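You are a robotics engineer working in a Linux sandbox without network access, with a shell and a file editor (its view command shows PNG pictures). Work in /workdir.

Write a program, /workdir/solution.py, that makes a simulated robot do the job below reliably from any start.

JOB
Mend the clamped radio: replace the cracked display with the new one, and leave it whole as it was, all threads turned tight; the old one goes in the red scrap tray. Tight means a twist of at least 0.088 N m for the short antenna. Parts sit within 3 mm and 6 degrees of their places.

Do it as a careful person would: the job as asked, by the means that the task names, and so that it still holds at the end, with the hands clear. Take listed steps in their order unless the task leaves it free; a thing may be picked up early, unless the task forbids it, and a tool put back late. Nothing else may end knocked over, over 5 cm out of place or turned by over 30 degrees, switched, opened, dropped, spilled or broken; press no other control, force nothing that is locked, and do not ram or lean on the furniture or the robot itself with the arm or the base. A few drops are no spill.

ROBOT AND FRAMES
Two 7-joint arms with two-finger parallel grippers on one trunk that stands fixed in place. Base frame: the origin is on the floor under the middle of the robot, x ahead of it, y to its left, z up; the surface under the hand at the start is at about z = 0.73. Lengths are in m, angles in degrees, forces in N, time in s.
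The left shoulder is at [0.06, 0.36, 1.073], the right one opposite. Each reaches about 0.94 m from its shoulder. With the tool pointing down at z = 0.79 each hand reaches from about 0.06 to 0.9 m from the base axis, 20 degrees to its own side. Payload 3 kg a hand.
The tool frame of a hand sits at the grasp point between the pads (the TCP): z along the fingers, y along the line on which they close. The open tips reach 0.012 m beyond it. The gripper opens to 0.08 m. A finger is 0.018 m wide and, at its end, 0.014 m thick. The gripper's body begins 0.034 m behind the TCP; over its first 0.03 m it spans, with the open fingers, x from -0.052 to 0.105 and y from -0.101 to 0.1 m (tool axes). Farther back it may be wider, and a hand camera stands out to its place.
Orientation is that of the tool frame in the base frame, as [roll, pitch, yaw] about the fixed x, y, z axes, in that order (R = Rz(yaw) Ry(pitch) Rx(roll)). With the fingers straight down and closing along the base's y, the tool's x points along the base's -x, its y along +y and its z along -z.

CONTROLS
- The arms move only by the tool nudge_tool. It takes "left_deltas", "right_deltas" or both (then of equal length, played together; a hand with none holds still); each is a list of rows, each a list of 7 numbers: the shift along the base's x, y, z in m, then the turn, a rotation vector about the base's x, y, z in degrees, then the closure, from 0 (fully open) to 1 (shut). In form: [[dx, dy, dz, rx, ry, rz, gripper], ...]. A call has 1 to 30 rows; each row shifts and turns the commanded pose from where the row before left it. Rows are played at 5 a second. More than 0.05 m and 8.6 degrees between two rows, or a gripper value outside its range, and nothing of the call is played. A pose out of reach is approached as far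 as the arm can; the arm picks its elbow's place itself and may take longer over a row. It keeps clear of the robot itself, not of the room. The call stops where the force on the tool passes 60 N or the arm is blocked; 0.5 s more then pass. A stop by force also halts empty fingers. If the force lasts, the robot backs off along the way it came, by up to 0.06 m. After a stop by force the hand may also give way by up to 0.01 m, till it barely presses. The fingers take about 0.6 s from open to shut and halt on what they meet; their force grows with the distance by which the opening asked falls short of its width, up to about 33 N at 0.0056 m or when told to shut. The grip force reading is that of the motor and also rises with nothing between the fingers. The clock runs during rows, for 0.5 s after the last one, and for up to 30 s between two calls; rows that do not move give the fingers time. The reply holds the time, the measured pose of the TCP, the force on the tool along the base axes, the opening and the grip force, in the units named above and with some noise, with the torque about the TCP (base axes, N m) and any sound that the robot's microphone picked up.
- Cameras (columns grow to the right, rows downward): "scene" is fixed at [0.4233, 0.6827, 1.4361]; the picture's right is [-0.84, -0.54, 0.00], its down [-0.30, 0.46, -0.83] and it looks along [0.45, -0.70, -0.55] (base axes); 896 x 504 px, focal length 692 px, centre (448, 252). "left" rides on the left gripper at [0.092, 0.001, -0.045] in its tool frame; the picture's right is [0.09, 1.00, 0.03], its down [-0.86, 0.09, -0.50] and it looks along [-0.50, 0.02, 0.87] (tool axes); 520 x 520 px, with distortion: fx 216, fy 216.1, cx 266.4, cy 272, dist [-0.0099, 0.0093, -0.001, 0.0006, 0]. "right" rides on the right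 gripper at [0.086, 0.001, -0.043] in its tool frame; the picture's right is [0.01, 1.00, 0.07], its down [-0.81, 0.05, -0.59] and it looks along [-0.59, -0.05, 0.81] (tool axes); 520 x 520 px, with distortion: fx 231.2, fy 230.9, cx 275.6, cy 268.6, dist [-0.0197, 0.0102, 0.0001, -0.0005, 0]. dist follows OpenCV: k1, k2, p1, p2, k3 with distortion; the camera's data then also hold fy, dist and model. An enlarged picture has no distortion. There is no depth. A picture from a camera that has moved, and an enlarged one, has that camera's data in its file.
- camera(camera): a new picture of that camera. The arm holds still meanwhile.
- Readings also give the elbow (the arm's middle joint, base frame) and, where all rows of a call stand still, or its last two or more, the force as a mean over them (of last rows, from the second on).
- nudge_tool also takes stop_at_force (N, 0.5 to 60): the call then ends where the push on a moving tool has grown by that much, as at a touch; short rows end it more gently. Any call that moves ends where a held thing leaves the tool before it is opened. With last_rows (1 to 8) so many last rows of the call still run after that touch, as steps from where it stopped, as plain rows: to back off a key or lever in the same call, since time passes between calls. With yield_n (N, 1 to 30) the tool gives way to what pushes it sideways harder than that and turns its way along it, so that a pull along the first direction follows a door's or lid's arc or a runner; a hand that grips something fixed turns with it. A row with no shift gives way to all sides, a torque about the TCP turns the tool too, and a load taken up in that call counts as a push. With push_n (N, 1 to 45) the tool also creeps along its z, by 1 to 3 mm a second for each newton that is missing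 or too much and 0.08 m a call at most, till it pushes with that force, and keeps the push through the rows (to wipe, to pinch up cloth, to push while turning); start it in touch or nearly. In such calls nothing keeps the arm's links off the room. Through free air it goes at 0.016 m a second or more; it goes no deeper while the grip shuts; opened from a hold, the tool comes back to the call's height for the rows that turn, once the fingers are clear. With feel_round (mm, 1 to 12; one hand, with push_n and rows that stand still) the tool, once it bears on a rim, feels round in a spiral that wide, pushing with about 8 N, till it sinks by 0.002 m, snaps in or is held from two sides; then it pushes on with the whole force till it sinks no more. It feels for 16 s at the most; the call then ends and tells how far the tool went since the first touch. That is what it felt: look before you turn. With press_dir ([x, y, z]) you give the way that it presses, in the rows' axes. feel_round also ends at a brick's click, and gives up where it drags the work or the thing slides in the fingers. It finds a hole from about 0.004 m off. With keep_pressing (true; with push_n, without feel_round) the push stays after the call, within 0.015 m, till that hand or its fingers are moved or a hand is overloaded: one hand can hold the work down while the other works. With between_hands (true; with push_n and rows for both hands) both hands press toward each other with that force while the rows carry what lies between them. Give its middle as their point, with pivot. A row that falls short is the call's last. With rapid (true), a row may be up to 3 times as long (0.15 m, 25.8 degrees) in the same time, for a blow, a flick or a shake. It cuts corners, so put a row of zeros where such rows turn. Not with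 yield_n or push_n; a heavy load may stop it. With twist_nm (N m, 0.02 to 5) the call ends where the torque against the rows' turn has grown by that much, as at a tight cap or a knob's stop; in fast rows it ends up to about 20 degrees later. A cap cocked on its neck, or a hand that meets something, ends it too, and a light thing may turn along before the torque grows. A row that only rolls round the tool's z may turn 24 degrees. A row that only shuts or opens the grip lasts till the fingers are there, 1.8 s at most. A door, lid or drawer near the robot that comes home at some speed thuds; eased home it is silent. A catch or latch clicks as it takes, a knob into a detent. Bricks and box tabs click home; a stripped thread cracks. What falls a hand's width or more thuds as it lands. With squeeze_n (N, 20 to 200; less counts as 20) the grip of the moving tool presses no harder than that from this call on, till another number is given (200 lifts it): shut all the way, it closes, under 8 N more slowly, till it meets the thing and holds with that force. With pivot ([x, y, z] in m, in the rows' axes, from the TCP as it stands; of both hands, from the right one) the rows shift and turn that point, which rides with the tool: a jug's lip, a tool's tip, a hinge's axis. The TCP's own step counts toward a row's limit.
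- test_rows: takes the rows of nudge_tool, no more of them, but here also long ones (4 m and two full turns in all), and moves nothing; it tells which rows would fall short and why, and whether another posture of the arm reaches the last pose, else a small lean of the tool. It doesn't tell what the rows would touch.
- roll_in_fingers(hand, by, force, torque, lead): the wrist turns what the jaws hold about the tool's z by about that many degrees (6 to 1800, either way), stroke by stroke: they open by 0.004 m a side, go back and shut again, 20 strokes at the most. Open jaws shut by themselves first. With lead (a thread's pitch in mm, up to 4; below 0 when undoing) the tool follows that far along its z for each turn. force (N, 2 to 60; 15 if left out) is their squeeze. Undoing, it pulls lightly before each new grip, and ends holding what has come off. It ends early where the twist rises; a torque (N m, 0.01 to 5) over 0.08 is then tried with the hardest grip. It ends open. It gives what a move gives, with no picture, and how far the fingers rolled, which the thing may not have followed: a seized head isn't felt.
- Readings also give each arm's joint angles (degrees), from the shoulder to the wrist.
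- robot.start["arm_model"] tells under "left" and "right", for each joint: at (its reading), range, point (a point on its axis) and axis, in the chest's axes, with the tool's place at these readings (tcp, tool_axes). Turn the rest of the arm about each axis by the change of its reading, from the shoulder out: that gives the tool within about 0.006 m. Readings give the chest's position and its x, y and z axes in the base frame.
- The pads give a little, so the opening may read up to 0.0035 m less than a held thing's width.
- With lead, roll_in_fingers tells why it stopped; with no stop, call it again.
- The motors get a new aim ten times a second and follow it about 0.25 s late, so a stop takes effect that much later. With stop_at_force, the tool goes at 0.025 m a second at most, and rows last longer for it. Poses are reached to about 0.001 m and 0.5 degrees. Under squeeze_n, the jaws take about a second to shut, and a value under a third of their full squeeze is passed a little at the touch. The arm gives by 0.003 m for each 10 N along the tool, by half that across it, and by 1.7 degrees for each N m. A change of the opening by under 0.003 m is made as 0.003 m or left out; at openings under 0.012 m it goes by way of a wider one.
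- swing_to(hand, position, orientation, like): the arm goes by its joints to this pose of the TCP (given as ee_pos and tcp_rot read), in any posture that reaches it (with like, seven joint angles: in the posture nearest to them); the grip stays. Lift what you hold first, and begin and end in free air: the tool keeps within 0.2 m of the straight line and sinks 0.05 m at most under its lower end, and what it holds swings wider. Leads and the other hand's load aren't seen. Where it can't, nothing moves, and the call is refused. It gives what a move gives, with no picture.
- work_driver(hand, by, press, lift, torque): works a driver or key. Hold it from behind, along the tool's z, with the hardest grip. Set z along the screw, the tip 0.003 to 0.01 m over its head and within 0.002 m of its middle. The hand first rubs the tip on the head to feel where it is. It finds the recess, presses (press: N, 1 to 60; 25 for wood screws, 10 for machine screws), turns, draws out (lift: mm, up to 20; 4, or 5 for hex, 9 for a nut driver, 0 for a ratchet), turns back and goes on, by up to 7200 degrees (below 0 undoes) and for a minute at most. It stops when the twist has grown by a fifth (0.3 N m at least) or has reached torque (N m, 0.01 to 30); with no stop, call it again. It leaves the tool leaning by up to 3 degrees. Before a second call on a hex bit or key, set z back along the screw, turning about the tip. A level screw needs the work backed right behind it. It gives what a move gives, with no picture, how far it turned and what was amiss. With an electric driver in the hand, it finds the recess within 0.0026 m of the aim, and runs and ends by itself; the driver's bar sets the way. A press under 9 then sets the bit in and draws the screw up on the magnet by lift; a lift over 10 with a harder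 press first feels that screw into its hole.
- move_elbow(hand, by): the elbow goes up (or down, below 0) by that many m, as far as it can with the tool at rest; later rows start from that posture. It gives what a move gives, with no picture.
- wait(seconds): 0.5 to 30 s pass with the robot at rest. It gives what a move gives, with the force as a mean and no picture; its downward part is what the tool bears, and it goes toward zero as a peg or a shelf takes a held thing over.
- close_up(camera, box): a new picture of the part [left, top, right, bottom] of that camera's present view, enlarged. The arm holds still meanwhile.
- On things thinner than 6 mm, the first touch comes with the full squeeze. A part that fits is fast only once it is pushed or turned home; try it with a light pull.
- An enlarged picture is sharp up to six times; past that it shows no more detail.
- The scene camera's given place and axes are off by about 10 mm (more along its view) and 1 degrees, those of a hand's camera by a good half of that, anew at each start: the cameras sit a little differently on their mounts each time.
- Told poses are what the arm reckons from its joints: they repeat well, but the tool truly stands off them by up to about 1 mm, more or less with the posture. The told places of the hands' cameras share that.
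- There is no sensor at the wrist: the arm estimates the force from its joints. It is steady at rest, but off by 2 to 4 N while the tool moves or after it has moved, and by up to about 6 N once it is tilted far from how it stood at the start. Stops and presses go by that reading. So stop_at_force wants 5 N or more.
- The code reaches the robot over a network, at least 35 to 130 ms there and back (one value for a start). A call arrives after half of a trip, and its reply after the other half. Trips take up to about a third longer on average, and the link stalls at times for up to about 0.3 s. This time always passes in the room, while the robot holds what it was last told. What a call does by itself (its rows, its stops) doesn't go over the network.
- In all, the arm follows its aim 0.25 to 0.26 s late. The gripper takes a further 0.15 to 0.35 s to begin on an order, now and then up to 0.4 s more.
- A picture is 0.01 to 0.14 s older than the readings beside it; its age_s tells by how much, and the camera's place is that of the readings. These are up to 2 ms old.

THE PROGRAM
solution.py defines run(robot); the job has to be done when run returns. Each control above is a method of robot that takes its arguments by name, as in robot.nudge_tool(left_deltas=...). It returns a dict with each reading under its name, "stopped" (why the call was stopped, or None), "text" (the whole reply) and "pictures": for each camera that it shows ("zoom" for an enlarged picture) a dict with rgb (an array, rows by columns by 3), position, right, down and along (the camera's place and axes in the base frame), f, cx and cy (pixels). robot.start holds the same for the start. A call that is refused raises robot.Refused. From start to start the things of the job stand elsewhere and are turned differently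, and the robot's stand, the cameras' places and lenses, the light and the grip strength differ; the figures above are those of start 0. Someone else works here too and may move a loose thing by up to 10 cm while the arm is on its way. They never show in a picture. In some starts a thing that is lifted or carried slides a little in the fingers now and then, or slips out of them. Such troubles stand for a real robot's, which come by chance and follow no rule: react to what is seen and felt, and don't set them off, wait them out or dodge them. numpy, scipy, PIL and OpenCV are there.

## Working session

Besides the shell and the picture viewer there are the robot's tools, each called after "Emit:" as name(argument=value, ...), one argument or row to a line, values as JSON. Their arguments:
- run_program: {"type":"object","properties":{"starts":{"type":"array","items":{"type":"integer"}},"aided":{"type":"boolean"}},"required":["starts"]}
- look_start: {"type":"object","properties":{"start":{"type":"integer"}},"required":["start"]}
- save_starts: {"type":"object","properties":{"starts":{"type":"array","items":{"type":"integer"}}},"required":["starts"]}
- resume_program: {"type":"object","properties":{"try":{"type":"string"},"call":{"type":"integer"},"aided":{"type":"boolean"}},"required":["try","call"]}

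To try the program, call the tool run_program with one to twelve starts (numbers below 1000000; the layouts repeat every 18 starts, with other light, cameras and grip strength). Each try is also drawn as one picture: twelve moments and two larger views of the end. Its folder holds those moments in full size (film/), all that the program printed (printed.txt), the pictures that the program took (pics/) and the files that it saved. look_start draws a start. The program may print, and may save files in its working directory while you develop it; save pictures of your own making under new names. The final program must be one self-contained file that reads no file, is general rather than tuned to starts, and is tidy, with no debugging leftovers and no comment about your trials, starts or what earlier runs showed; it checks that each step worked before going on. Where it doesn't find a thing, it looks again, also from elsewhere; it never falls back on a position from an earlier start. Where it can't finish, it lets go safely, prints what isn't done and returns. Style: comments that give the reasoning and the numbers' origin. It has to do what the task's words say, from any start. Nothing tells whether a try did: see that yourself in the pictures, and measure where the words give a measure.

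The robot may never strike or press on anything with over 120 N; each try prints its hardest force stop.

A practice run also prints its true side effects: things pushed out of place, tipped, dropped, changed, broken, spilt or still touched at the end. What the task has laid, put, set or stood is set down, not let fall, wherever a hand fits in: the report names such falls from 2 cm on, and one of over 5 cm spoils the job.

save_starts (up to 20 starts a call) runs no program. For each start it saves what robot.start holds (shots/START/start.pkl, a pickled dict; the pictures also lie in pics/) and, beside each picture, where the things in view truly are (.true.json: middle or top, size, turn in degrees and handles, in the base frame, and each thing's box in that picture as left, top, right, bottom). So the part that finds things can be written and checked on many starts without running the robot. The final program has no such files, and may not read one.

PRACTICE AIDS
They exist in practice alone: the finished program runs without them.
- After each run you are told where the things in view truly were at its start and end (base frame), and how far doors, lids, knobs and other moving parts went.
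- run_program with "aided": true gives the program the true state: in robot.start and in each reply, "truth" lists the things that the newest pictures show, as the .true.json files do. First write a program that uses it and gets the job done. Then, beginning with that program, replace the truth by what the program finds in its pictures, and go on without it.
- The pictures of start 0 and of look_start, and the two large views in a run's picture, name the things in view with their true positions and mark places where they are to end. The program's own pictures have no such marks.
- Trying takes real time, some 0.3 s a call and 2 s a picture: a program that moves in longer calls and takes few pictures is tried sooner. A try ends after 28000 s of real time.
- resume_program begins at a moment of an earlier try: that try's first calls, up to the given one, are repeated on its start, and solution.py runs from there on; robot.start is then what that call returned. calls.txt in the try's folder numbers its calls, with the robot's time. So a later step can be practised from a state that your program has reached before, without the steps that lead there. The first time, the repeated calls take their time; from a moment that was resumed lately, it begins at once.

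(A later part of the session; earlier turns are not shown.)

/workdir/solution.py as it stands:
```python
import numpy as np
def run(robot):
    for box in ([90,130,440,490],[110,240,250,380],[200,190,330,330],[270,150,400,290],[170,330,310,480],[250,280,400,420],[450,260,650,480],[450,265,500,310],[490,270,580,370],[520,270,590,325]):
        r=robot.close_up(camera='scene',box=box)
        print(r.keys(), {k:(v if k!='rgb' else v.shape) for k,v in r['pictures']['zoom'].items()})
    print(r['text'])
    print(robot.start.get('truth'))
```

View /workdir/pics/m0.png

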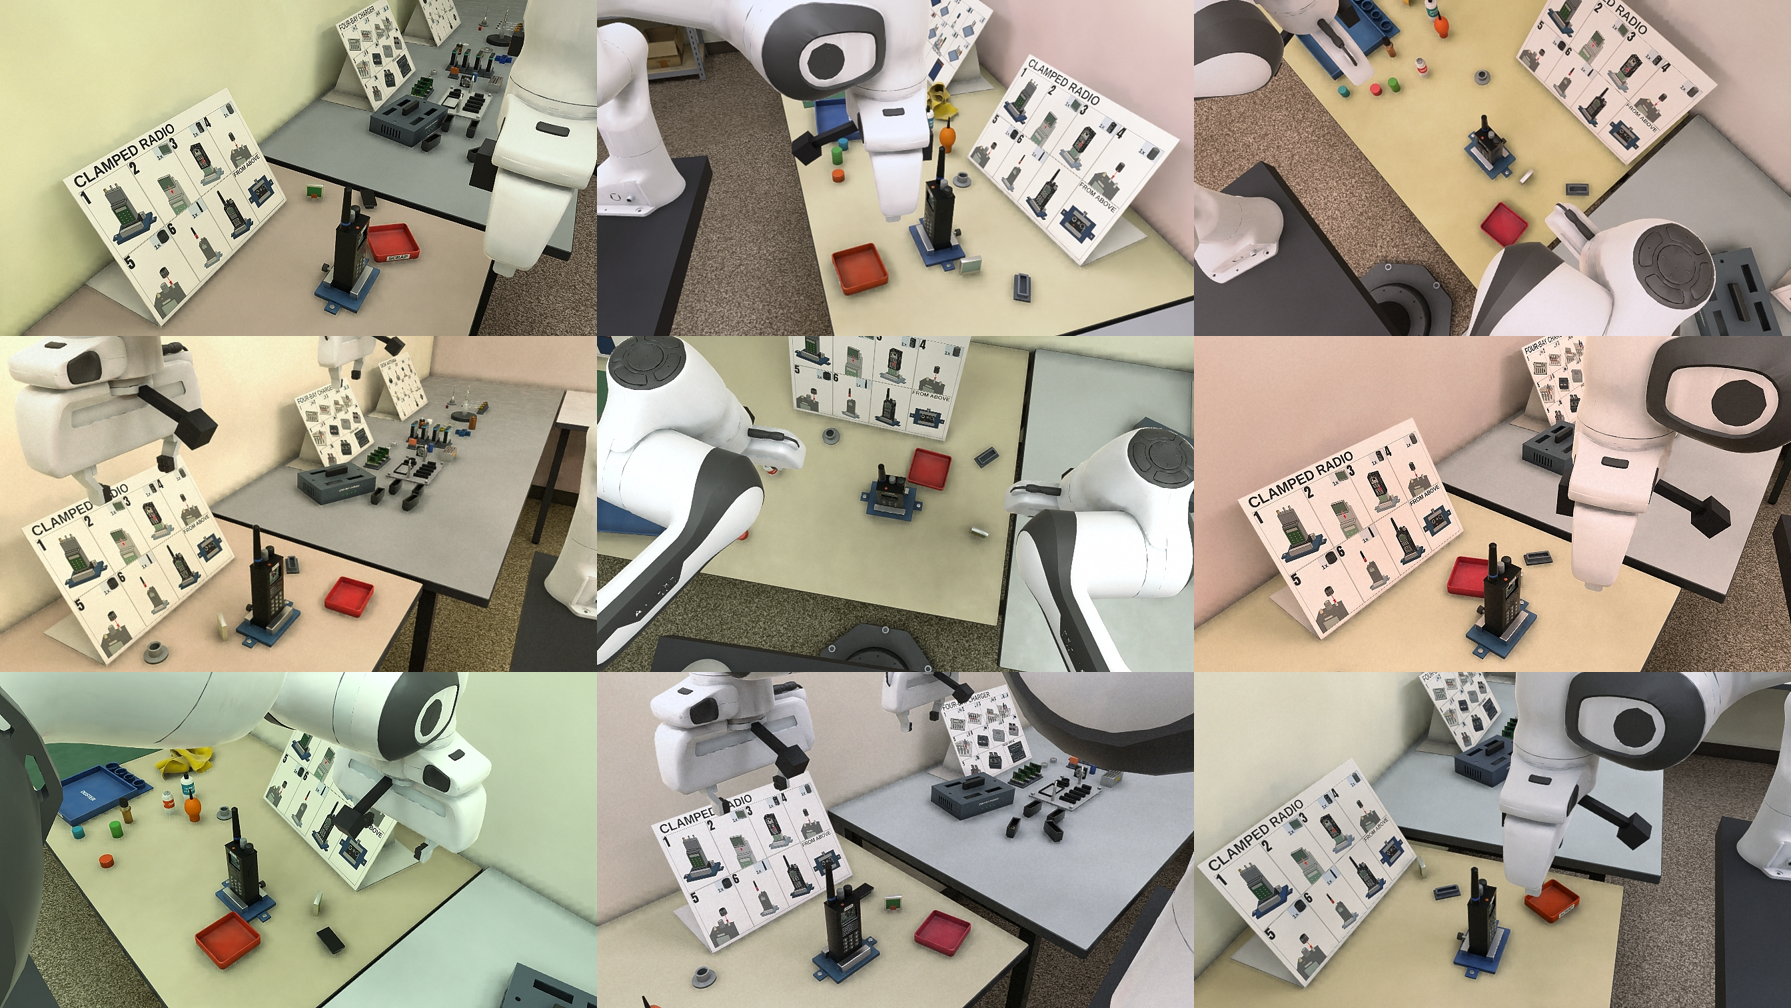

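View /workdir/pics/m1.png

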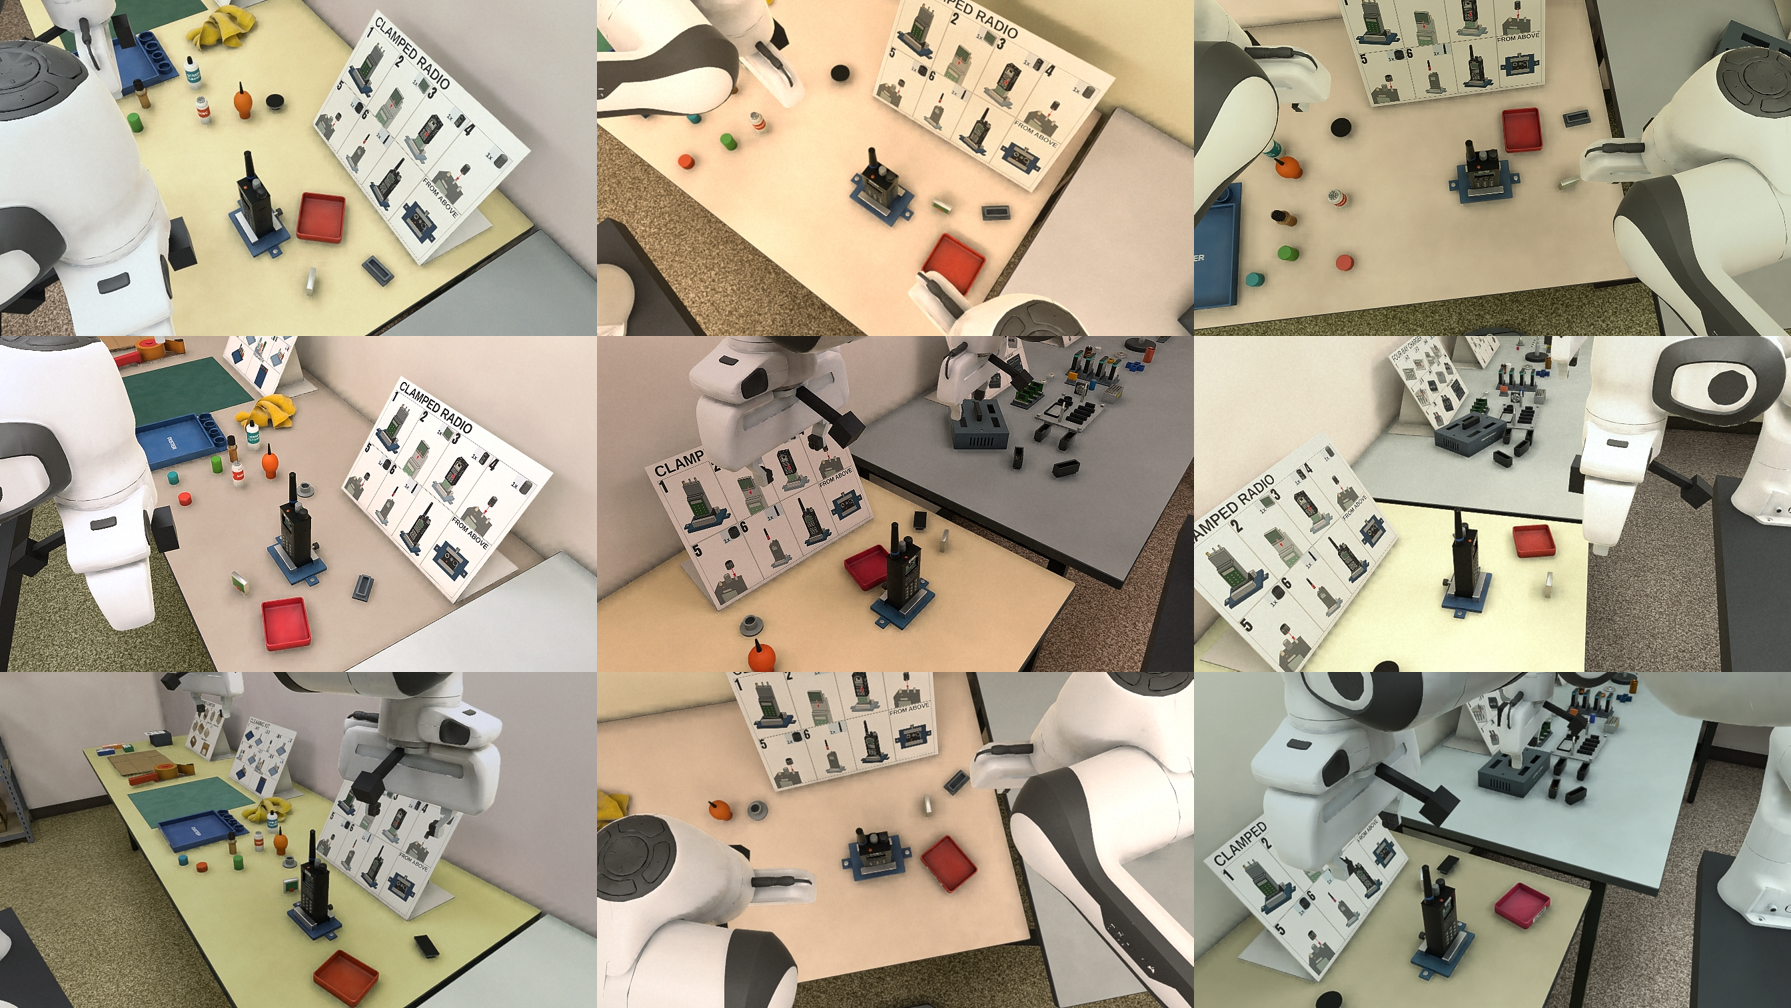

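```bash
cd /workdir; ls runs/002_start0 runs/002_start0/pics; cat runs/002_start0/calls.txt; cat > mont.py <<'EOF'
import sys
from PIL import Image, ImageDraw
def mont(files,out,cols,w=None,crop=None):
    ims=[Image.open(f).convert('RGB') for f in files]
    if crop: ims=[i.crop(crop) for i in ims]
    W=w or ims[0].width; H=int(ims[0].height*W/ims[0].width)
    m=Image.new('RGB',(W*cols,H*((len(ims)+cols-1)//cols)))
    for i,im in enumerate(ims):
        im=im.resize((W,H),Image.LANCZOS); ImageDraw.Draw(im).text((3,3),files[i][-34:],fill=(255,255,0))
        m.paste(im,(i%cols*W,i//cols*H))
    m.save(out)
if __name__=='__main__':
    mont(sys.argv[4:],sys.argv[1],int(sys.argv[2]),int(sys.argv[3]))
EOF
python3 -c "
from mont import *
import glob
f=sorted(glob.glob('runs/002_start0/pics/*zoom*.png'));print(f)
mont(f[1:7],'pics/a.png',3,crop=(168,0,728,504))
mont(f[7:10],'pics/b.png',3,crop=(168,0,728,504))
"
```

```text
runs/002_start0:
calls.txt
film
film.png
pics
printed.txt
solution.py

runs/002_start0/pics:
000_left.json
000_left.png
000_right.json
000_right.png
000_scene.json
000_scene.png
001_zoom.json
001_zoom.png
002_zoom.json
002_zoom.png
003_zoom.json
003_zoom.png
004_zoom.json
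004_zoom.png
005_zoom.json
005_zoom.png
006_zoom.json
006_zoom.png
007_zoom.json
007_zoom.png
008_zoom.json
008_zoom.png
009_zoom.json
009_zoom.png
010_zoom.json
010_zoom.png
1 0.1 s close_up
2 0.1 s close_up
3 0.2 s close_up
4 0.2 s close_up
5 0.3 s close_up
6 0.3 s close_up
7 0.4 s close_up
8 0.4 s close_up
9 0.5 s close_up
10 0.5 s close_up
['runs/002_start0/pics/001_zoom.png', 'runs/002_start0/pics/002_zoom.png', 'runs/002_start0/pics/003_zoom.png', 'runs/002_start0/pics/004_zoom.png', 'runs/002_start0/pics/005_zoom.png', 'runs/002_start0/pics/006_zoom.png', 'runs/002_start0/pics/007_zoom.png', 'runs/002_start0/pics/008_zoom.png', 'runs/002_start0/pics/009_zoom.png', 'runs/002_start0/pics/010_zoom.png']
```

View /workdir/pics/a.png

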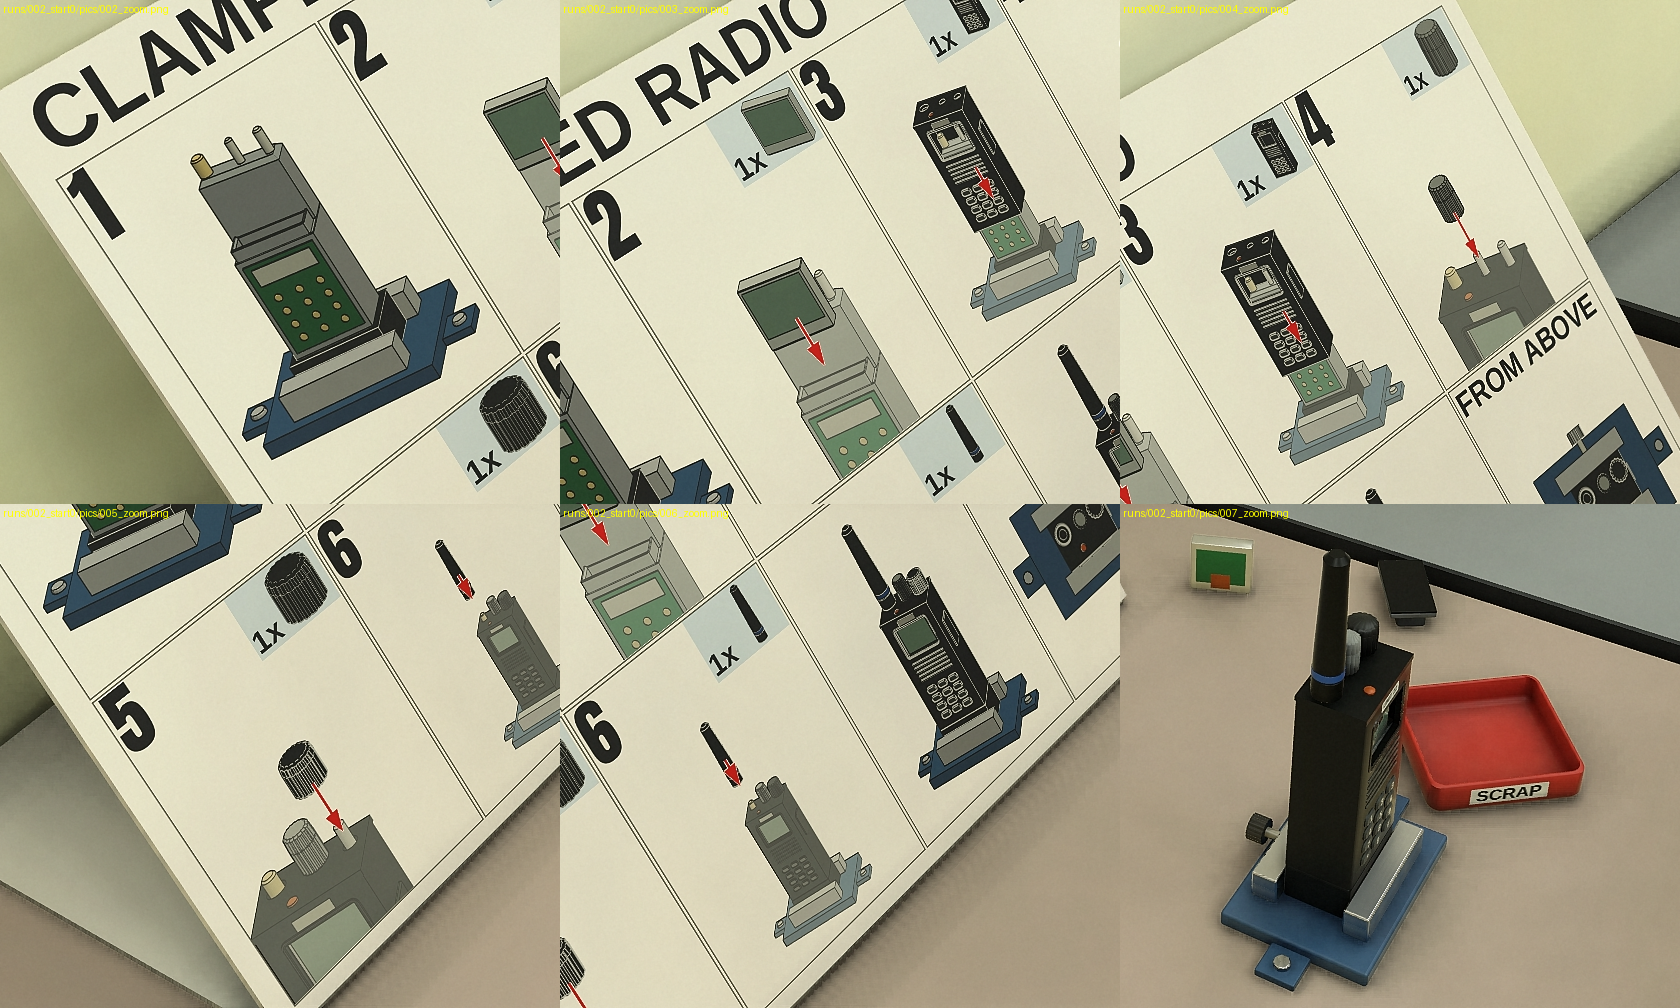

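View /workdir/pics/b.png

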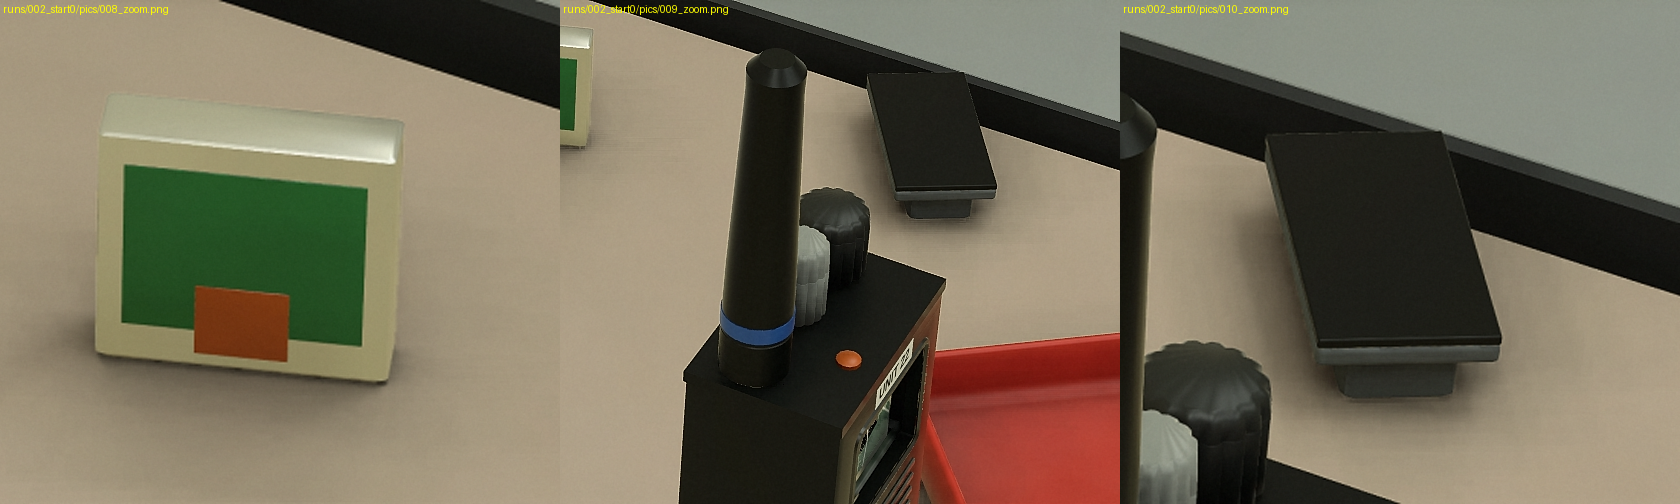

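Emit:
save_starts(
  starts=[18,19,20,21,22,23,24,25,26,27,28,29,30,31,32,33,34,35,36,54],
)

```text
shots/18: start.pkl, pics/000_scene.true.json, pics/000_right.true.json, pics/000_left.true.json
shots/19: start.pkl, pics/000_scene.true.json, pics/000_right.true.json, pics/000_left.true.json
shots/20: start.pkl, pics/000_scene.true.json, pics/000_right.true.json, pics/000_left.true.json
shots/21: start.pkl, pics/000_scene.true.json, pics/000_right.true.json, pics/000_left.true.json
shots/22: start.pkl, pics/000_scene.true.json, pics/000_right.true.json, pics/000_left.true.json
shots/23: start.pkl, pics/000_scene.true.json, pics/000_right.true.json, pics/000_left.true.json
shots/24: start.pkl, 
shots/25: start.pkl, pics/000_scene.true.json, pics/000_right.true.json, pics/000_left.true.json
shots/26: start.pkl, pics/000_scene.true.json, pics/000_right.true.json, pics/000_left.true.json
shots/27: start.pkl, pics/000_scene.true.json, pics/000_right.true.json, pics/000_left.true.json
shots/28: start.pkl, pics/000_scene.true.json, pics/000_right.true.json, pics/000_left.true.json
shots/29: start.pkl, pics/000_scene.true.json, pics/000_right.true.json, pics/000_left.true.json
shots/30: start.pkl, pics/000_scene.true.json, pics/000_right.true.json, pics/000_left.true.json
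shots/31: start.pkl, pics/000_scene.true.json, pics/000_right.true.json, pics/000_left.true.json
shots/32: start.pkl, pics/000_scene.true.json, pics/000_right.true.json, pics/000_left.true.json
shots/33: start.pkl, pics/000_scene.true.json, pics/000_right.true.json, pics/000_left.true.json
shots/34: start.pkl, pics/000_scene.true.json, pics/000_right.true.json, pics/000_left.true.json
shots/35: start.pkl, pics/000_scene.true.json, pics/000_right.true.json, pics/000_left.true.json
shots/36: start.pkl, pics/000_scene.true.json, pics/000_right.true.json, pics/000_left.true.json
shots/54: start.pkl, pics/000_scene.true.json, pics/000_right.true.json, pics/000_left.true.json
```

```bash
cd /workdir; cat > layouts.py <<'EOF'
import json,pickle,glob,os,numpy as np
ss=sorted((int(os.path.basename(p)) for p in glob.glob('shots/*')),key=lambda s:(s%18,s))
for s in ss:
    try: t=json.load(open(f'shots/{s}/pics/000_scene.true.json'))
    except Exception as e: print(s%18,s,'none'); continue
    T={x['name']:x for x in t['things']}
    def g(n,k='centre'):
        if n not in T: return '-'
        c=T[n][k]; return f"{c[0]:.2f},{c[1]:5.2f} y{T[n]['yaw']:5.0f} L{np.hypot(c[0]-.06,c[1]-.36):.2f} R{np.hypot(c[0]-.06,c[1]+.36):.2f}"
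    h=T.get('radio housing')
    print(f"{s%18:2d} {s:3d} radio {g('radio housing')} {h and h['size']} top {h and h['foot_top_z'][1]} | new {g('new display')} | tray {g('red scrap tray','top')}")
EOF
python3 layouts.py
```

```text
 0   0 radio 0.70, 0.08 y  -87 L0.70 R0.77 [0.062, 0.04, 0.122] top 0.887 | new 0.90,-0.13 y   23 L0.97 R0.87 | tray 0.67,-0.07 y -139 L0.75 R0.68
 0  18 radio 0.70, 0.08 y  -87 L0.70 R0.77 [0.062, 0.04, 0.122] top 0.887 | new 0.90,-0.13 y   23 L0.97 R0.87 | tray 0.67,-0.07 y -139 L0.75 R0.68
 0  36 radio 0.70, 0.08 y  -87 L0.70 R0.77 [0.062, 0.04, 0.122] top 0.887 | new 0.90,-0.13 y   23 L0.97 R0.87 | tray 0.67,-0.07 y -139 L0.75 R0.68
 0  54 radio 0.70, 0.08 y  -87 L0.70 R0.77 [0.062, 0.04, 0.122] top 0.887 | new 0.90,-0.13 y   23 L0.97 R0.87 | tray 0.67,-0.07 y -139 L0.75 R0.68
 1   1 radio 0.71, 0.10 y  -82 L0.70 R0.80 [0.062, 0.04, 0.122] top 0.878 | new 0.76, 0.01 y    4 L0.78 R0.79 | tray 0.54, 0.05 y  -78 L0.57 R0.63
 1  19 radio 0.71, 0.10 y  -82 L0.70 R0.80 [0.062, 0.04, 0.122] top 0.878 | new 0.76, 0.01 y    4 L0.78 R0.80 | tray 0.54, 0.05 y  -78 L0.57 R0.63
 2   2 radio 0.63, 0.12 y  -90 L0.62 R0.74 [0.059, 0.038, 0.111] top 0.857 | new 0.65, 0.01 y -175 L0.69 R0.70 | tray 0.53,-0.05 y  100 L0.62 R0.56
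 2  20 radio 0.63, 0.12 y  -90 L0.62 R0.74 [0.059, 0.038, 0.111] top 0.857 | new 0.65, 0.01 y -175 L0.69 R0.70 | tray 0.53,-0.05 y  100 L0.62 R0.56
 3   3 radio 0.62, 0.05 y  -92 L0.64 R0.69 [0.06, 0.039, 0.121] top 0.881 | new 0.68, 0.13 y  142 L0.66 R0.79 | tray 0.50,-0.10 y   93 L0.64 R0.51
 3  21 radio 0.62, 0.05 y  -92 L0.64 R0.69 [0.06, 0.039, 0.121] top 0.881 | new 0.68, 0.13 y  142 L0.66 R0.79 | tray 0.50,-0.10 y   93 L0.64 R0.51
 4   4 radio 0.56, 0.01 y  -92 L0.61 R0.62 [0.059, 0.038, 0.127] top 0.89 | new 0.51,-0.21 y   76 L0.73 R0.47 | tray 0.65,-0.07 y   82 L0.73 R0.66
 4  22 radio 0.56, 0.01 y  -92 L0.61 R0.62 [0.059, 0.038, 0.127] top 0.89 | new 0.51,-0.21 y   76 L0.73 R0.47 | tray 0.65,-0.07 y   82 L0.73 R0.66
 5   5 radio 0.71, 0.07 y -105 L0.71 R0.78 [0.062, 0.04, 0.112] top 0.867 | new 0.73,-0.05 y -177 L0.78 R0.74 | tray 0.81,-0.03 y  -81 L0.85 R0.82
 5  23 radio 0.71, 0.07 y -105 L0.71 R0.78 [0.062, 0.04, 0.112] top 0.867 | new 0.73,-0.05 y -177 L0.78 R0.74 | tray 0.81,-0.03 y  -81 L0.85 R0.82
6 6 none
6 24 none
7 7 none
 7  25 radio 0.60, 0.11 y  -96 L0.59 R0.72 [0.059, 0.038, 0.12] top 0.847 | new 0.62,-0.07 y   46 L0.71 R0.63 | tray 0.48,-0.07 y   98 L0.60 R0.51
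 8   8 radio 0.60, 0.11 y  -86 L0.60 R0.72 [0.059, 0.038, 0.112] top 0.836 | new 0.82,-0.05 y  -46 L0.87 R0.83 | tray 0.51,-0.06 y -117 L0.61 R0.54
 8  26 radio 0.60, 0.11 y  -86 L0.60 R0.72 [0.059, 0.038, 0.112] top 0.836 | new 0.82,-0.05 y  -46 L0.87 R0.83 | tray 0.51,-0.06 y -117 L0.61 R0.54
 9   9 radio 0.69, 0.04 y  -80 L0.71 R0.75 [0.06, 0.039, 0.111] top 0.879 | new 0.74,-0.11 y   58 L0.83 R0.73 | tray 0.82, 0.01 y -119 L0.83 R0.84
 9  27 radio 0.69, 0.04 y  -80 L0.71 R0.75 [0.06, 0.039, 0.111] top 0.879 | new 0.74,-0.11 y   58 L0.83 R0.73 | tray 0.82, 0.01 y -119 L0.83 R0.84
10  10 radio 0.61, 0.15 y  -79 L0.59 R0.76 [0.06, 0.039, 0.113] top 0.838 | new 0.69, 0.04 y  107 L0.70 R0.75 | tray 0.62,-0.06 y  -76 L0.70 R0.64
10  28 radio 0.61, 0.15 y  -79 L0.59 R0.76 [0.06, 0.039, 0.113] top 0.838 | new 0.69, 0.04 y  107 L0.70 R0.75 | tray 0.62,-0.06 y  -76 L0.70 R0.64
11  11 radio 0.58, 0.02 y  -84 L0.62 R0.64 [0.06, 0.039, 0.125] top 0.849 | new 0.57,-0.17 y  -69 L0.73 R0.55 | tray 0.70,-0.07 y -176 L0.77 R0.70
11  29 radio 0.58, 0.02 y  -84 L0.62 R0.64 [0.06, 0.039, 0.125] top 0.849 | new 0.57,-0.17 y  -69 L0.73 R0.55 | tray 0.70,-0.07 y -176 L0.77 R0.70
12  12 radio 0.75, 0.08 y  -79 L0.75 R0.82 [0.062, 0.04, 0.116] top 0.834 | new 0.61, 0.04 y  120 L0.64 R0.68 | tray 0.68,-0.08 y   81 L0.76 R0.68
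12  30 radio 0.75, 0.08 y  -79 L0.75 R0.82 [0.062, 0.04, 0.116] top 0.834 | new 0.61, 0.04 y  120 L0.64 R0.68 | tray 0.68,-0.08 y   81 L0.76 R0.68
13 13 none
13  31 radio 0.60, 0.05 y  -95 L0.63 R0.68 [0.058, 0.038, 0.113] top 0.821 | new 0.61,-0.14 y  -75 L0.75 R0.59 | tray 0.70, 0.01 y   68 L0.73 R0.74
14  14 radio 0.68, 0.19 y  -81 L0.65 R0.83 [0.06, 0.039, 0.115] top 0.874 | new 0.52, 0.13 y  100 L0.51 R0.67 | tray 0.59,-0.01 y  -64 L0.65 R0.64
14  32 radio 0.68, 0.19 y  -81 L0.65 R0.83 [0.06, 0.039, 0.115] top 0.874 | new 0.52, 0.13 y  100 L0.51 R0.67 | tray 0.59,-0.01 y  -64 L0.65 R0.64
15  15 radio 0.65,-0.09 y -103 L0.74 R0.65 [0.059, 0.038, 0.117] top 0.88 | new 0.69, 0.03 y  153 L0.71 R0.75 | tray 0.56,-0.25 y   92 L0.79 R0.51
15  33 radio 0.65,-0.09 y -103 L0.74 R0.65 [0.059, 0.038, 0.117] top 0.88 | new 0.69, 0.03 y  153 L0.71 R0.75 | tray 0.56,-0.25 y   92 L0.79 R0.51
16  16 radio 0.63, 0.08 y  -82 L0.64 R0.72 [0.06, 0.039, 0.123] top 0.863 | new 0.75,-0.04 y -175 L0.79 R0.76 | tray 0.61,-0.08 y -143 L0.70 R0.62
16  34 radio 0.63, 0.08 y  -82 L0.64 R0.72 [0.06, 0.039, 0.123] top 0.863 | new 0.75,-0.04 y -175 L0.79 R0.76 | tray 0.61,-0.08 y -143 L0.70 R0.62
17  17 radio 0.65,-0.01 y  -94 L0.70 R0.69 [0.062, 0.04, 0.122] top 0.85 | new 0.78,-0.17 y  126 L0.90 R0.75 | tray 0.54,-0.18 y -107 L0.72 R0.51
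17  35 radio 0.65,-0.01 y  -94 L0.70 R0.69 [0.062, 0.04, 0.122] top 0.85 | new 0.78,-0.17 y  126 L0.90 R0.75 | tray 0.54,-0.18 y -107 L0.72 R0.51
```

```bash
cd /workdir; cat > x_base.py <<'EOF'
import numpy as np, cv2, pickle
from scipy.spatial.transform import Rotation as Rot
def down(yaw,tilt=0):
    return Rot.from_euler('z',yaw,degrees=True)*Rot.from_euler('y',-tilt,degrees=True)*Rot.from_euler('xyz',[180,0,180],degrees=True)
class Hand:
    def __init__(s,robot,side):
        s.r=robot; s.side=side; s.g=0.; s.truth={}; s.take(robot.start); s.n=0
    def take(s,rep):
        s.rep=rep
        for t in rep.get('truth') or []: s.truth[t['name']]=t
        if s.side+'_ee_pos' not in rep: return rep
        k=s.side+'_'
        s.p=np.array(rep[k+'ee_pos']); s.R=Rot.from_euler('xyz',rep[k+'tcp_rot'],degrees=True)
        s.F=np.array(rep[k+'wrist_force']); s.M=np.array(rep[k+'moment']); s.gap=rep[k+'finger_gap']; s.gf=rep[k+'grasp_force']; s.q=rep[k+'joint angles']
        return rep
    def say(s,m=''):
        print(f"{m:14s} t={s.rep.get('time_s')} p={s.p} rot={np.round((s.R*down(0).inv()).as_euler('xyz',degrees=True),1)} F={s.F} M={s.M} gap={s.gap} gf={s.gf} stop={s.rep['stopped']}", {k:v for k,v in s.rep.items() if not k.startswith(('left_','right_','chest')) and k not in('text','stopped','time_s','truth','pictures')})
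    def rows(s,rows,**kw):
        return s.take(s.r.nudge_tool(**{s.side+'_deltas':[[float(v) for v in r] for r in rows]},**kw))
    def move(s,p,R=None,g=None,step=0.04,rstep=8,**kw):
        R=R or s.R
        if g is not None: s.g=g
        d=np.array(p)-s.p; w=(R*s.R.inv()).as_rotvec(degrees=True)
        n=max(1,int(np.ceil(max(np.linalg.norm(d)/step,np.linalg.norm(w)/rstep))))
        left=n
        while left>0:
            m=min(30,left); left-=m
            rep=s.rows([[*(d/n),*(w/n),s.g]]*m,**kw)
            if rep['stopped']: break
        return rep
    def by(s,d,step=0.04,**kw):
        d=np.array(d,float); n=max(1,int(np.ceil(np.linalg.norm(d)/step)))
        return s.rows([[*(d/n),0,0,0,s.g]]*n,**kw)
    def grip(s,gap,n=3,**kw):
        s.g=1-gap/0.08
        return s.rows([[0,0,0,0,0,0,s.g]]*n,**kw)
    def pic(s,cam=None):
        rep=s.take(s.r.camera(camera=cam or s.side)); return list(rep['pictures'].values())[0]
    def zoom_at(s,P,half,cam=None):
        c=s.pic(cam) if cam!='scene' or not hasattr(s,'sc') else s.sc
        if cam=='scene': s.sc=c
        v=np.array(P)-c['position']; z=v@c['along']
        u=c['cx']+c['f']*(v@c['right'])/z; w=c['cy']+c['f']*(v@c['down'])/z; h=c['f']*half/z
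        H,W=c['rgb'].shape[:2]
        box=[max(0,u-h),max(0,w-h),min(W,u+h),min(H,w+h)]
        return s.take(s.r.close_up(camera=cam or s.side,box=[int(b) for b in box]))['pictures']['zoom']
    def T(s,*names):
        for n in names: print('   TRUE',{k:v for k,v in s.truth[n].items() if k!='box'})
EOF
cat x_base.py > solution.py; cat >> solution.py <<'EOF'
def run(robot):
    L=Hand(robot,'left')
    a=L.truth['short antenna']; yaw=a['yaw']+90
    A=np.array([*a['centre'][:2],a['foot_top_z'][1]])
    L.move(A+[-0.03,-0.02,0.03],down(yaw)); L.say('above'); print(L.rep['text'], L.rep['pictures'].keys(), 'truth' in L.rep)
    z=L.zoom_at(A+[0,-0.02,-0.08],0.06); print({k:(v if k!='rgb' else v.shape) for k,v in z.items()})
    L.move(A+[0,0,0.03],down(yaw),g=0.5); L.say('above2')
    L.move(A+[0,0,-0.02],down(yaw),step=0.01); L.say('at')
    L.take(robot.wait(seconds=1)); L.say('wait')
    L.zoom_at(L.p,0.04)
    L.grip(0,squeeze_n=20); L.say('grip')
    L.take(robot.wait(seconds=1)); L.say('wait')
    L.zoom_at(L.p,0.04)
    L.zoom_at(L.p,0.1,'scene')
    for d in (0.001,-0.001,-0.001,0.001):
        L.by([0,d,0]); L.say('side'); L.grip(0); L.say('still')
    L.grip(0.03); L.say('open')
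    for i in range(3):
        L.take(robot.roll_in_fingers(hand='left',by=-1080,force=20,lead=-1.0)); L.say('roll'); print(L.rep['text'][-500:])
        L.zoom_at(A-[0,0,0.05],0.1,'scene'); L.T('short antenna')
        if L.gap<0.016: break
EOF
```

```text
(no output)
```

Emit:
run_program(
  starts=[3],
  aided=true,
)

```text
start 3: the program ran to its end; ended at 113 s after 27 calls; force stops 0; side effects: mend antenna is still touched; picture: runs/004_start3/film.png
truly, at the start (base frame, m): new display middle [0.681, 0.127, 0.746], turned 142.0 degrees; radio housing middle [0.618, 0.053, 0.82], turned -92.0 degrees; channel knob middle [0.625, 0.05, 0.891], turned -92.0 degrees; volume knob middle [0.624, 0.032, 0.89], turned -92.0 degrees; short antenna middle [0.626, 0.073, 0.924], turned -92.0 degrees; cracked display middle [0.611, 0.053, 0.851], turned -92.0 degrees; red scrap tray top [0.503, -0.098, 0.729], turned 93.0 degrees; brush cap middle [0.573, 0.377, 0.744], turned 66.0 degrees; swab tube middle [0.629, 0.46, 0.758], turned -44.0 degrees; dusting brush middle [0.573, 0.497, 0.763], turned -110.0 degrees
truly, at the end (base frame, m): new display middle [0.681, 0.127, 0.746], turned 142.0 degrees; radio housing middle [0.618, 0.053, 0.82], turned -92.0 degrees; channel knob middle [0.625, 0.05, 0.891], turned -92.0 degrees; volume knob middle [0.624, 0.032, 0.89], turned -92.0 degrees; short antenna middle [0.626, 0.073, 0.933], turned -11.0 degrees; cracked display middle [0.611, 0.053, 0.851], turned -92.0 degrees; red scrap tray top [0.503, -0.098, 0.729], turned 93.0 degrees; antenna holder middle [0.758, 0.234, 0.738], turned -65.0 degrees; scrap tray middle [0.503, -0.098, 0.736], turned 93.0 degrees; leaflet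 middle [0.911, 0.098, 0.854], turned -89.0 degrees; display holder middle [0.678, -0.147, 0.734], turned 34.0 degrees; brush cap middle [0.573, 0.377, 0.744], turned 66.0 degrees; air blower middle [0.738, 0.38, 0.774], turned -45.0 degrees
262 0.0727 0.9477] rot=[ 0.1 -0.1 -2.4] F=[-2.1  1.5  0.5] M=[ 0.17 -0.07 -0.02] gap=0.0136 gf=20.6 stop=None {"left joints allow a turn about the tool's z of": [260.0, -100.0]}
side           t=18.9 p=[0.6262 0.0727 0.9477] rot=[ 0.1 -0.1 -2.4] F=[ 0.2 -0.4  0.1] M=[ 0.12 -0.04  0.02] gap=0.0136 gf=20.2 stop=None {"left joints allow a turn about the tool's z of": [260.0, -100.0]}
still          t=20.1 p=[0.6262 0.0727 0.9477] rot=[ 0.1 -0.1 -2.4] F=[-0.3 -0.3  0. ] M=[ 0.15 -0.01 -0.04] gap=0.0136 gf=20.7 stop=None {"left joints allow a turn about the tool's z of": [260.0, -100.0]}
open           t=21.6 p=[0.6262 0.0727 0.9477] rot=[ 0.1 -0.1 -2.4] F=[ 0.2 -0.4  0. ] M=[ 0.18 -0.04 -0.03] gap=0.0295 gf=0.1 stop=None {"left joints allow a turn about the tool's z of": [260.0, -100.0]}
roll           t=95.6 p=[0.626  0.0721 0.951 ] rot=[ 0.1  0.6 78. ] F=[-0.4  0.2  1.3] M=[ 0.16 -0.16 -0.03] gap=0.0225 gf=0.0 stop=None {'fingers rolled': -980.0, 'strokes': 6}
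w: [0.2331, 0.2669, 1.3339]
right_ee_pos: [0.5754, -0.193, 1.1894]
right_tcp_rot: [-180.0, 0.0, -179.9]
right_wrist_force: [-1.3, -0.8, -0.1]
right_mean force: [-1.29, -0.75, -0.08]
right_moment: [0.12, -0.17, 0.03]
right_finger_gap: 0.0799
right_grasp_force: 0.1
right_joint angles: [12.7, -3.9, 5.1, 105.6, 0.3, 78.3, 17.6]
right_elbow: [0.1179, -0.3399, 1.394]
chest position: [-0.0002, -0.0, 1.073]
chest axes: [[1.0, 0.0, 0.0], [0.0, 1.0, 0.0], [0.0, 0.0, 1.0]]
fingers rolled: -980.0
strokes: 6
   TRUE {'name': 'short antenna', 'centre': [0.626, 0.073, 0.927], 'size': [0.016, 0.016, 0.087], 'yaw': 169.0, 'tilt': 0, 'foot_top_z': [0.883, 0.97]}
roll           t=113.2 p=[0.6264 0.0734 0.9566] rot=[-0.   0.5 77.9] F=[-1.   0.4 -0.9] M=[ 0.02 -0.12 -0.09] gap=0.0136 gf=20.6 stop=it has come off its thread and is still held {'fingers rolled': -180.0, 'strokes': 2}
.268, 1.3362]
right_ee_pos: [0.5754, -0.193, 1.1894]
right_tcp_rot: [-180.0, 0.0, -179.9]
right_wrist_force: [-1.3, -0.7, 0.3]
right_moment: [-0.13, -0.14, 0.1]
right_finger_gap: 0.0799
right_grasp_force: 0.1
right_joint angles: [12.7, -3.9, 5.1, 105.6, 0.3, 78.3, 17.6]
right_elbow: [0.1179, -0.3388, 1.3939]
chest position: [-0.0002, -0.0, 1.073]
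chest axes: [[1.0, 0.0, 0.0], [0.0, 1.0, 0.0], [0.0, 0.0, 1.0]]
fingers rolled: -180.0
strokes: 2
stopped: it has come off its thread and is still held
   TRUE {'name': 'short antenna', 'centre': [0.626, 0.073, 0.933], 'size': [0.016, 0.016, 0.087], 'yaw': -11.0, 'tilt': 1, 'foot_top_z': [0.889, 0.976]}
```

```bash
cd /workdir; sed 's/{"left joints.*//' runs/004_start3/printed.txt | head -48 | cut -c1-330; ls runs/004_start3/pics | grep png | tr '\n' ' '; python3 mont.py pics/a.png 3 520 $(ls runs/004_start3/pics/*zoom.png | head -3) $(ls runs/004_start3/pics/*left.png | tail -3)
```

```text
above          t=2.6 p=[0.595  0.0523 0.9982] rot=[ 0.  -0.3 -1.8] F=[-0.6  0.8 -0.3] M=[ 0.02 -0.12 -0.05] gap=0.0799 gf=0.0 stop=None 
time_s: 2.6
left_ee_pos: [0.595, 0.0523, 0.9982]
left_tcp_rot: [-180.0, 0.3, 178.2]
left_wrist_force: [-0.6, 0.8, -0.3]
left_moment: [0.02, -0.12, -0.05]
left_finger_gap: 0.0799
left_grasp_force: 0.0
left_joint angles: [16.8, 16.3, 14.1, 108.7, -4.9, 55.4, 31.3]
left_elbow: [0.212, 0.2931, 1.3541]
right_ee_pos: [0.5751, -0.1927, 1.1895]
right_tcp_rot: [-180.0, 0.0, -179.9]
right_wrist_force: [0.2, 0.0, -0.4]
right_moment: [-0.02, 0.08, 0.11]
right_finger_gap: 0.0799
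right_grasp_force: 0.1
right_joint angles: [12.7, -3.9, 5.1, 105.6, 0.3, 78.3, 17.6]
right_elbow: [0.1181, -0.3399, 1.3939]
left joints allow a turn about the tool's z of: [270.0, -90.0]
chest position: [-0.0004, 0.0001, 1.073]
chest axes: [[1.0, -0.0001, 0.0002], [0.0001, 1.0, -0.0001], [-0.0002, 0.0001, 1.0]] dict_keys([]) True
{'position': array([0.5095, 0.0529, 1.0407]), 'right': array([ 0.0405,  0.9991, -0.006 ]), 'down': array([ 0.8229, -0.03  ,  0.5674]), 'along': array([ 0.5668, -0.028 , -0.8234]), 'f': 831.9, 'cx': 235.4, 'cy': 223.1, 'age_s': 0.024, 'rgb': (520, 520, 3)}
above2         t=4.1 p=[0.6267 0.0739 0.9978] rot=[-0.1  0.3 -1.9] F=[1.5 0.7 0.6] M=[ 0.18  0.17 -0.01] gap=0.04 gf=0.0 stop=None 
at             t=5.8 p=[0.6262 0.0726 0.9477] rot=[ 0.2 -0.1 -2.4] F=[ 0.1 -0.6 -0.4] M=[ 0.22 -0.08  0.  ] gap=0.04 gf=0.0 stop=None 
wait           t=7.4 p=[0.6262 0.0727 0.9477] rot=[ 0.2 -0.1 -2.4] F=[ 0.1 -0.6 -0.2] M=[ 0.21 -0.06  0.  ] gap=0.04 gf=0.1 stop=None {}
grip           t=10.3 p=[0.6262 0.0727 0.9477] rot=[ 0.1 -0.1 -2.4] F=[ 0.1 -0.9 -0.1] M=[ 0.25 -0.08 -0.04] gap=0.0136 gf=20.5 stop=None 
wait           t=11.9 p=[0.6261 0.0727 0.9477] rot=[ 0.1 -0.2 -2.4] F=[ 0.5 -0.4  0. ] M=[ 0.15 -0.01  0.  ] gap=0.0136 gf=20.8 stop=None {}
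side           t=13.0 p=[0.6261 0.0727 0.9477] rot=[ 0.1 -0.2 -2.4] F=[-0.4 -3.2  0. ] M=[ 0.18 -0.07  0.  ] gap=0.0136 gf=20.3 stop=None 
still          t=14.2 p=[0.6261 0.0727 0.9477] rot=[ 0.1 -0.2 -2.4] F=[-0.1 -3.3  0. ] M=[ 0.19 -0.06  0.01] gap=0.0136 gf=20.1 stop=None 
side           t=14.9 p=[0.6261 0.0727 0.9477] rot=[ 0.1 -0.2 -2.4] F=[ 0.  -0.8 -0.1] M=[ 0.24 -0.12  0.01] gap=0.0136 gf=20.7 stop=None 
still          t=16.1 p=[0.6261 0.0727 0.9477] rot=[ 0.1 -0.2 -2.4] F=[ 0.4 -0.2 -0.1] M=[ 0.17 -0.07  0.01] gap=0.0136 gf=21.1 stop=None 
side           t=16.9 p=[0.6262 0.0727 0.9477] rot=[ 0.1 -0.1 -2.4] F=[-2.   1.6  0.5] M=[ 0.19 -0.05 -0.03] gap=0.0136 gf=20.3 stop=None 
still          t=18.1 p=[0.6262 0.0727 0.9477] rot=[ 0.1 -0.1 -2.4] F=[-2.1  1.5  0.5] M=[ 0.17 -0.07 -0.02] gap=0.0136 gf=20.6 stop=None 
side           t=18.9 p=[0.6262 0.0727 0.9477] rot=[ 0.1 -0.1 -2.4] F=[ 0.2 -0.4  0.1] M=[ 0.12 -0.04  0.02] gap=0.0136 gf=20.2 stop=None 
still          t=20.1 p=[0.6262 0.0727 0.9477] rot=[ 0.1 -0.1 -2.4] F=[-0.3 -0.3  0. ] M=[ 0.15 -0.01 -0.04] gap=0.0136 gf=20.7 stop=None 
open           t=21.6 p=[0.6262 0.0727 0.9477] rot=[ 0.1 -0.1 -2.4] F=[ 0.2 -0.4  0. ] M=[ 0.18 -0.04 -0.03] gap=0.0295 gf=0.1 stop=None 
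roll           t=95.6 p=[0.626  0.0721 0.951 ] rot=[ 0.1  0.6 78. ] F=[-0.4  0.2  1.3] M=[ 0.16 -0.16 -0.03] gap=0.0225 gf=0.0 stop=None {'fingers rolled': -980.0, 'strokes': 6}
w: [0.2331, 0.2669, 1.3339]
right_ee_pos: [0.5754, -0.193, 1.1894]
right_tcp_rot: [-180.0, 0.0, -179.9]
right_wrist_force: [-1.3, -0.8, -0.1]
right_mean force: [-1.29, -0.75, -0.08]
right_moment: [0.12, -0.17, 0.03]
right_finger_gap: 0.0799
right_grasp_force: 0.1
right_joint angles: [12.7, -3.9, 5.1, 105.6, 0.3, 78.3, 17.6]
right_elbow: [0.1179, -0.3399, 1.394]
chest position: [-0.0002, -0.0, 1.073]
000_left.png 000_right.png 000_scene.png 002_left.png 003_zoom.png 008_left.png 009_zoom.png 013_left.png 014_zoom.png 015_scene.png 016_zoom.png 029_zoom.png 032_zoom.png 
```

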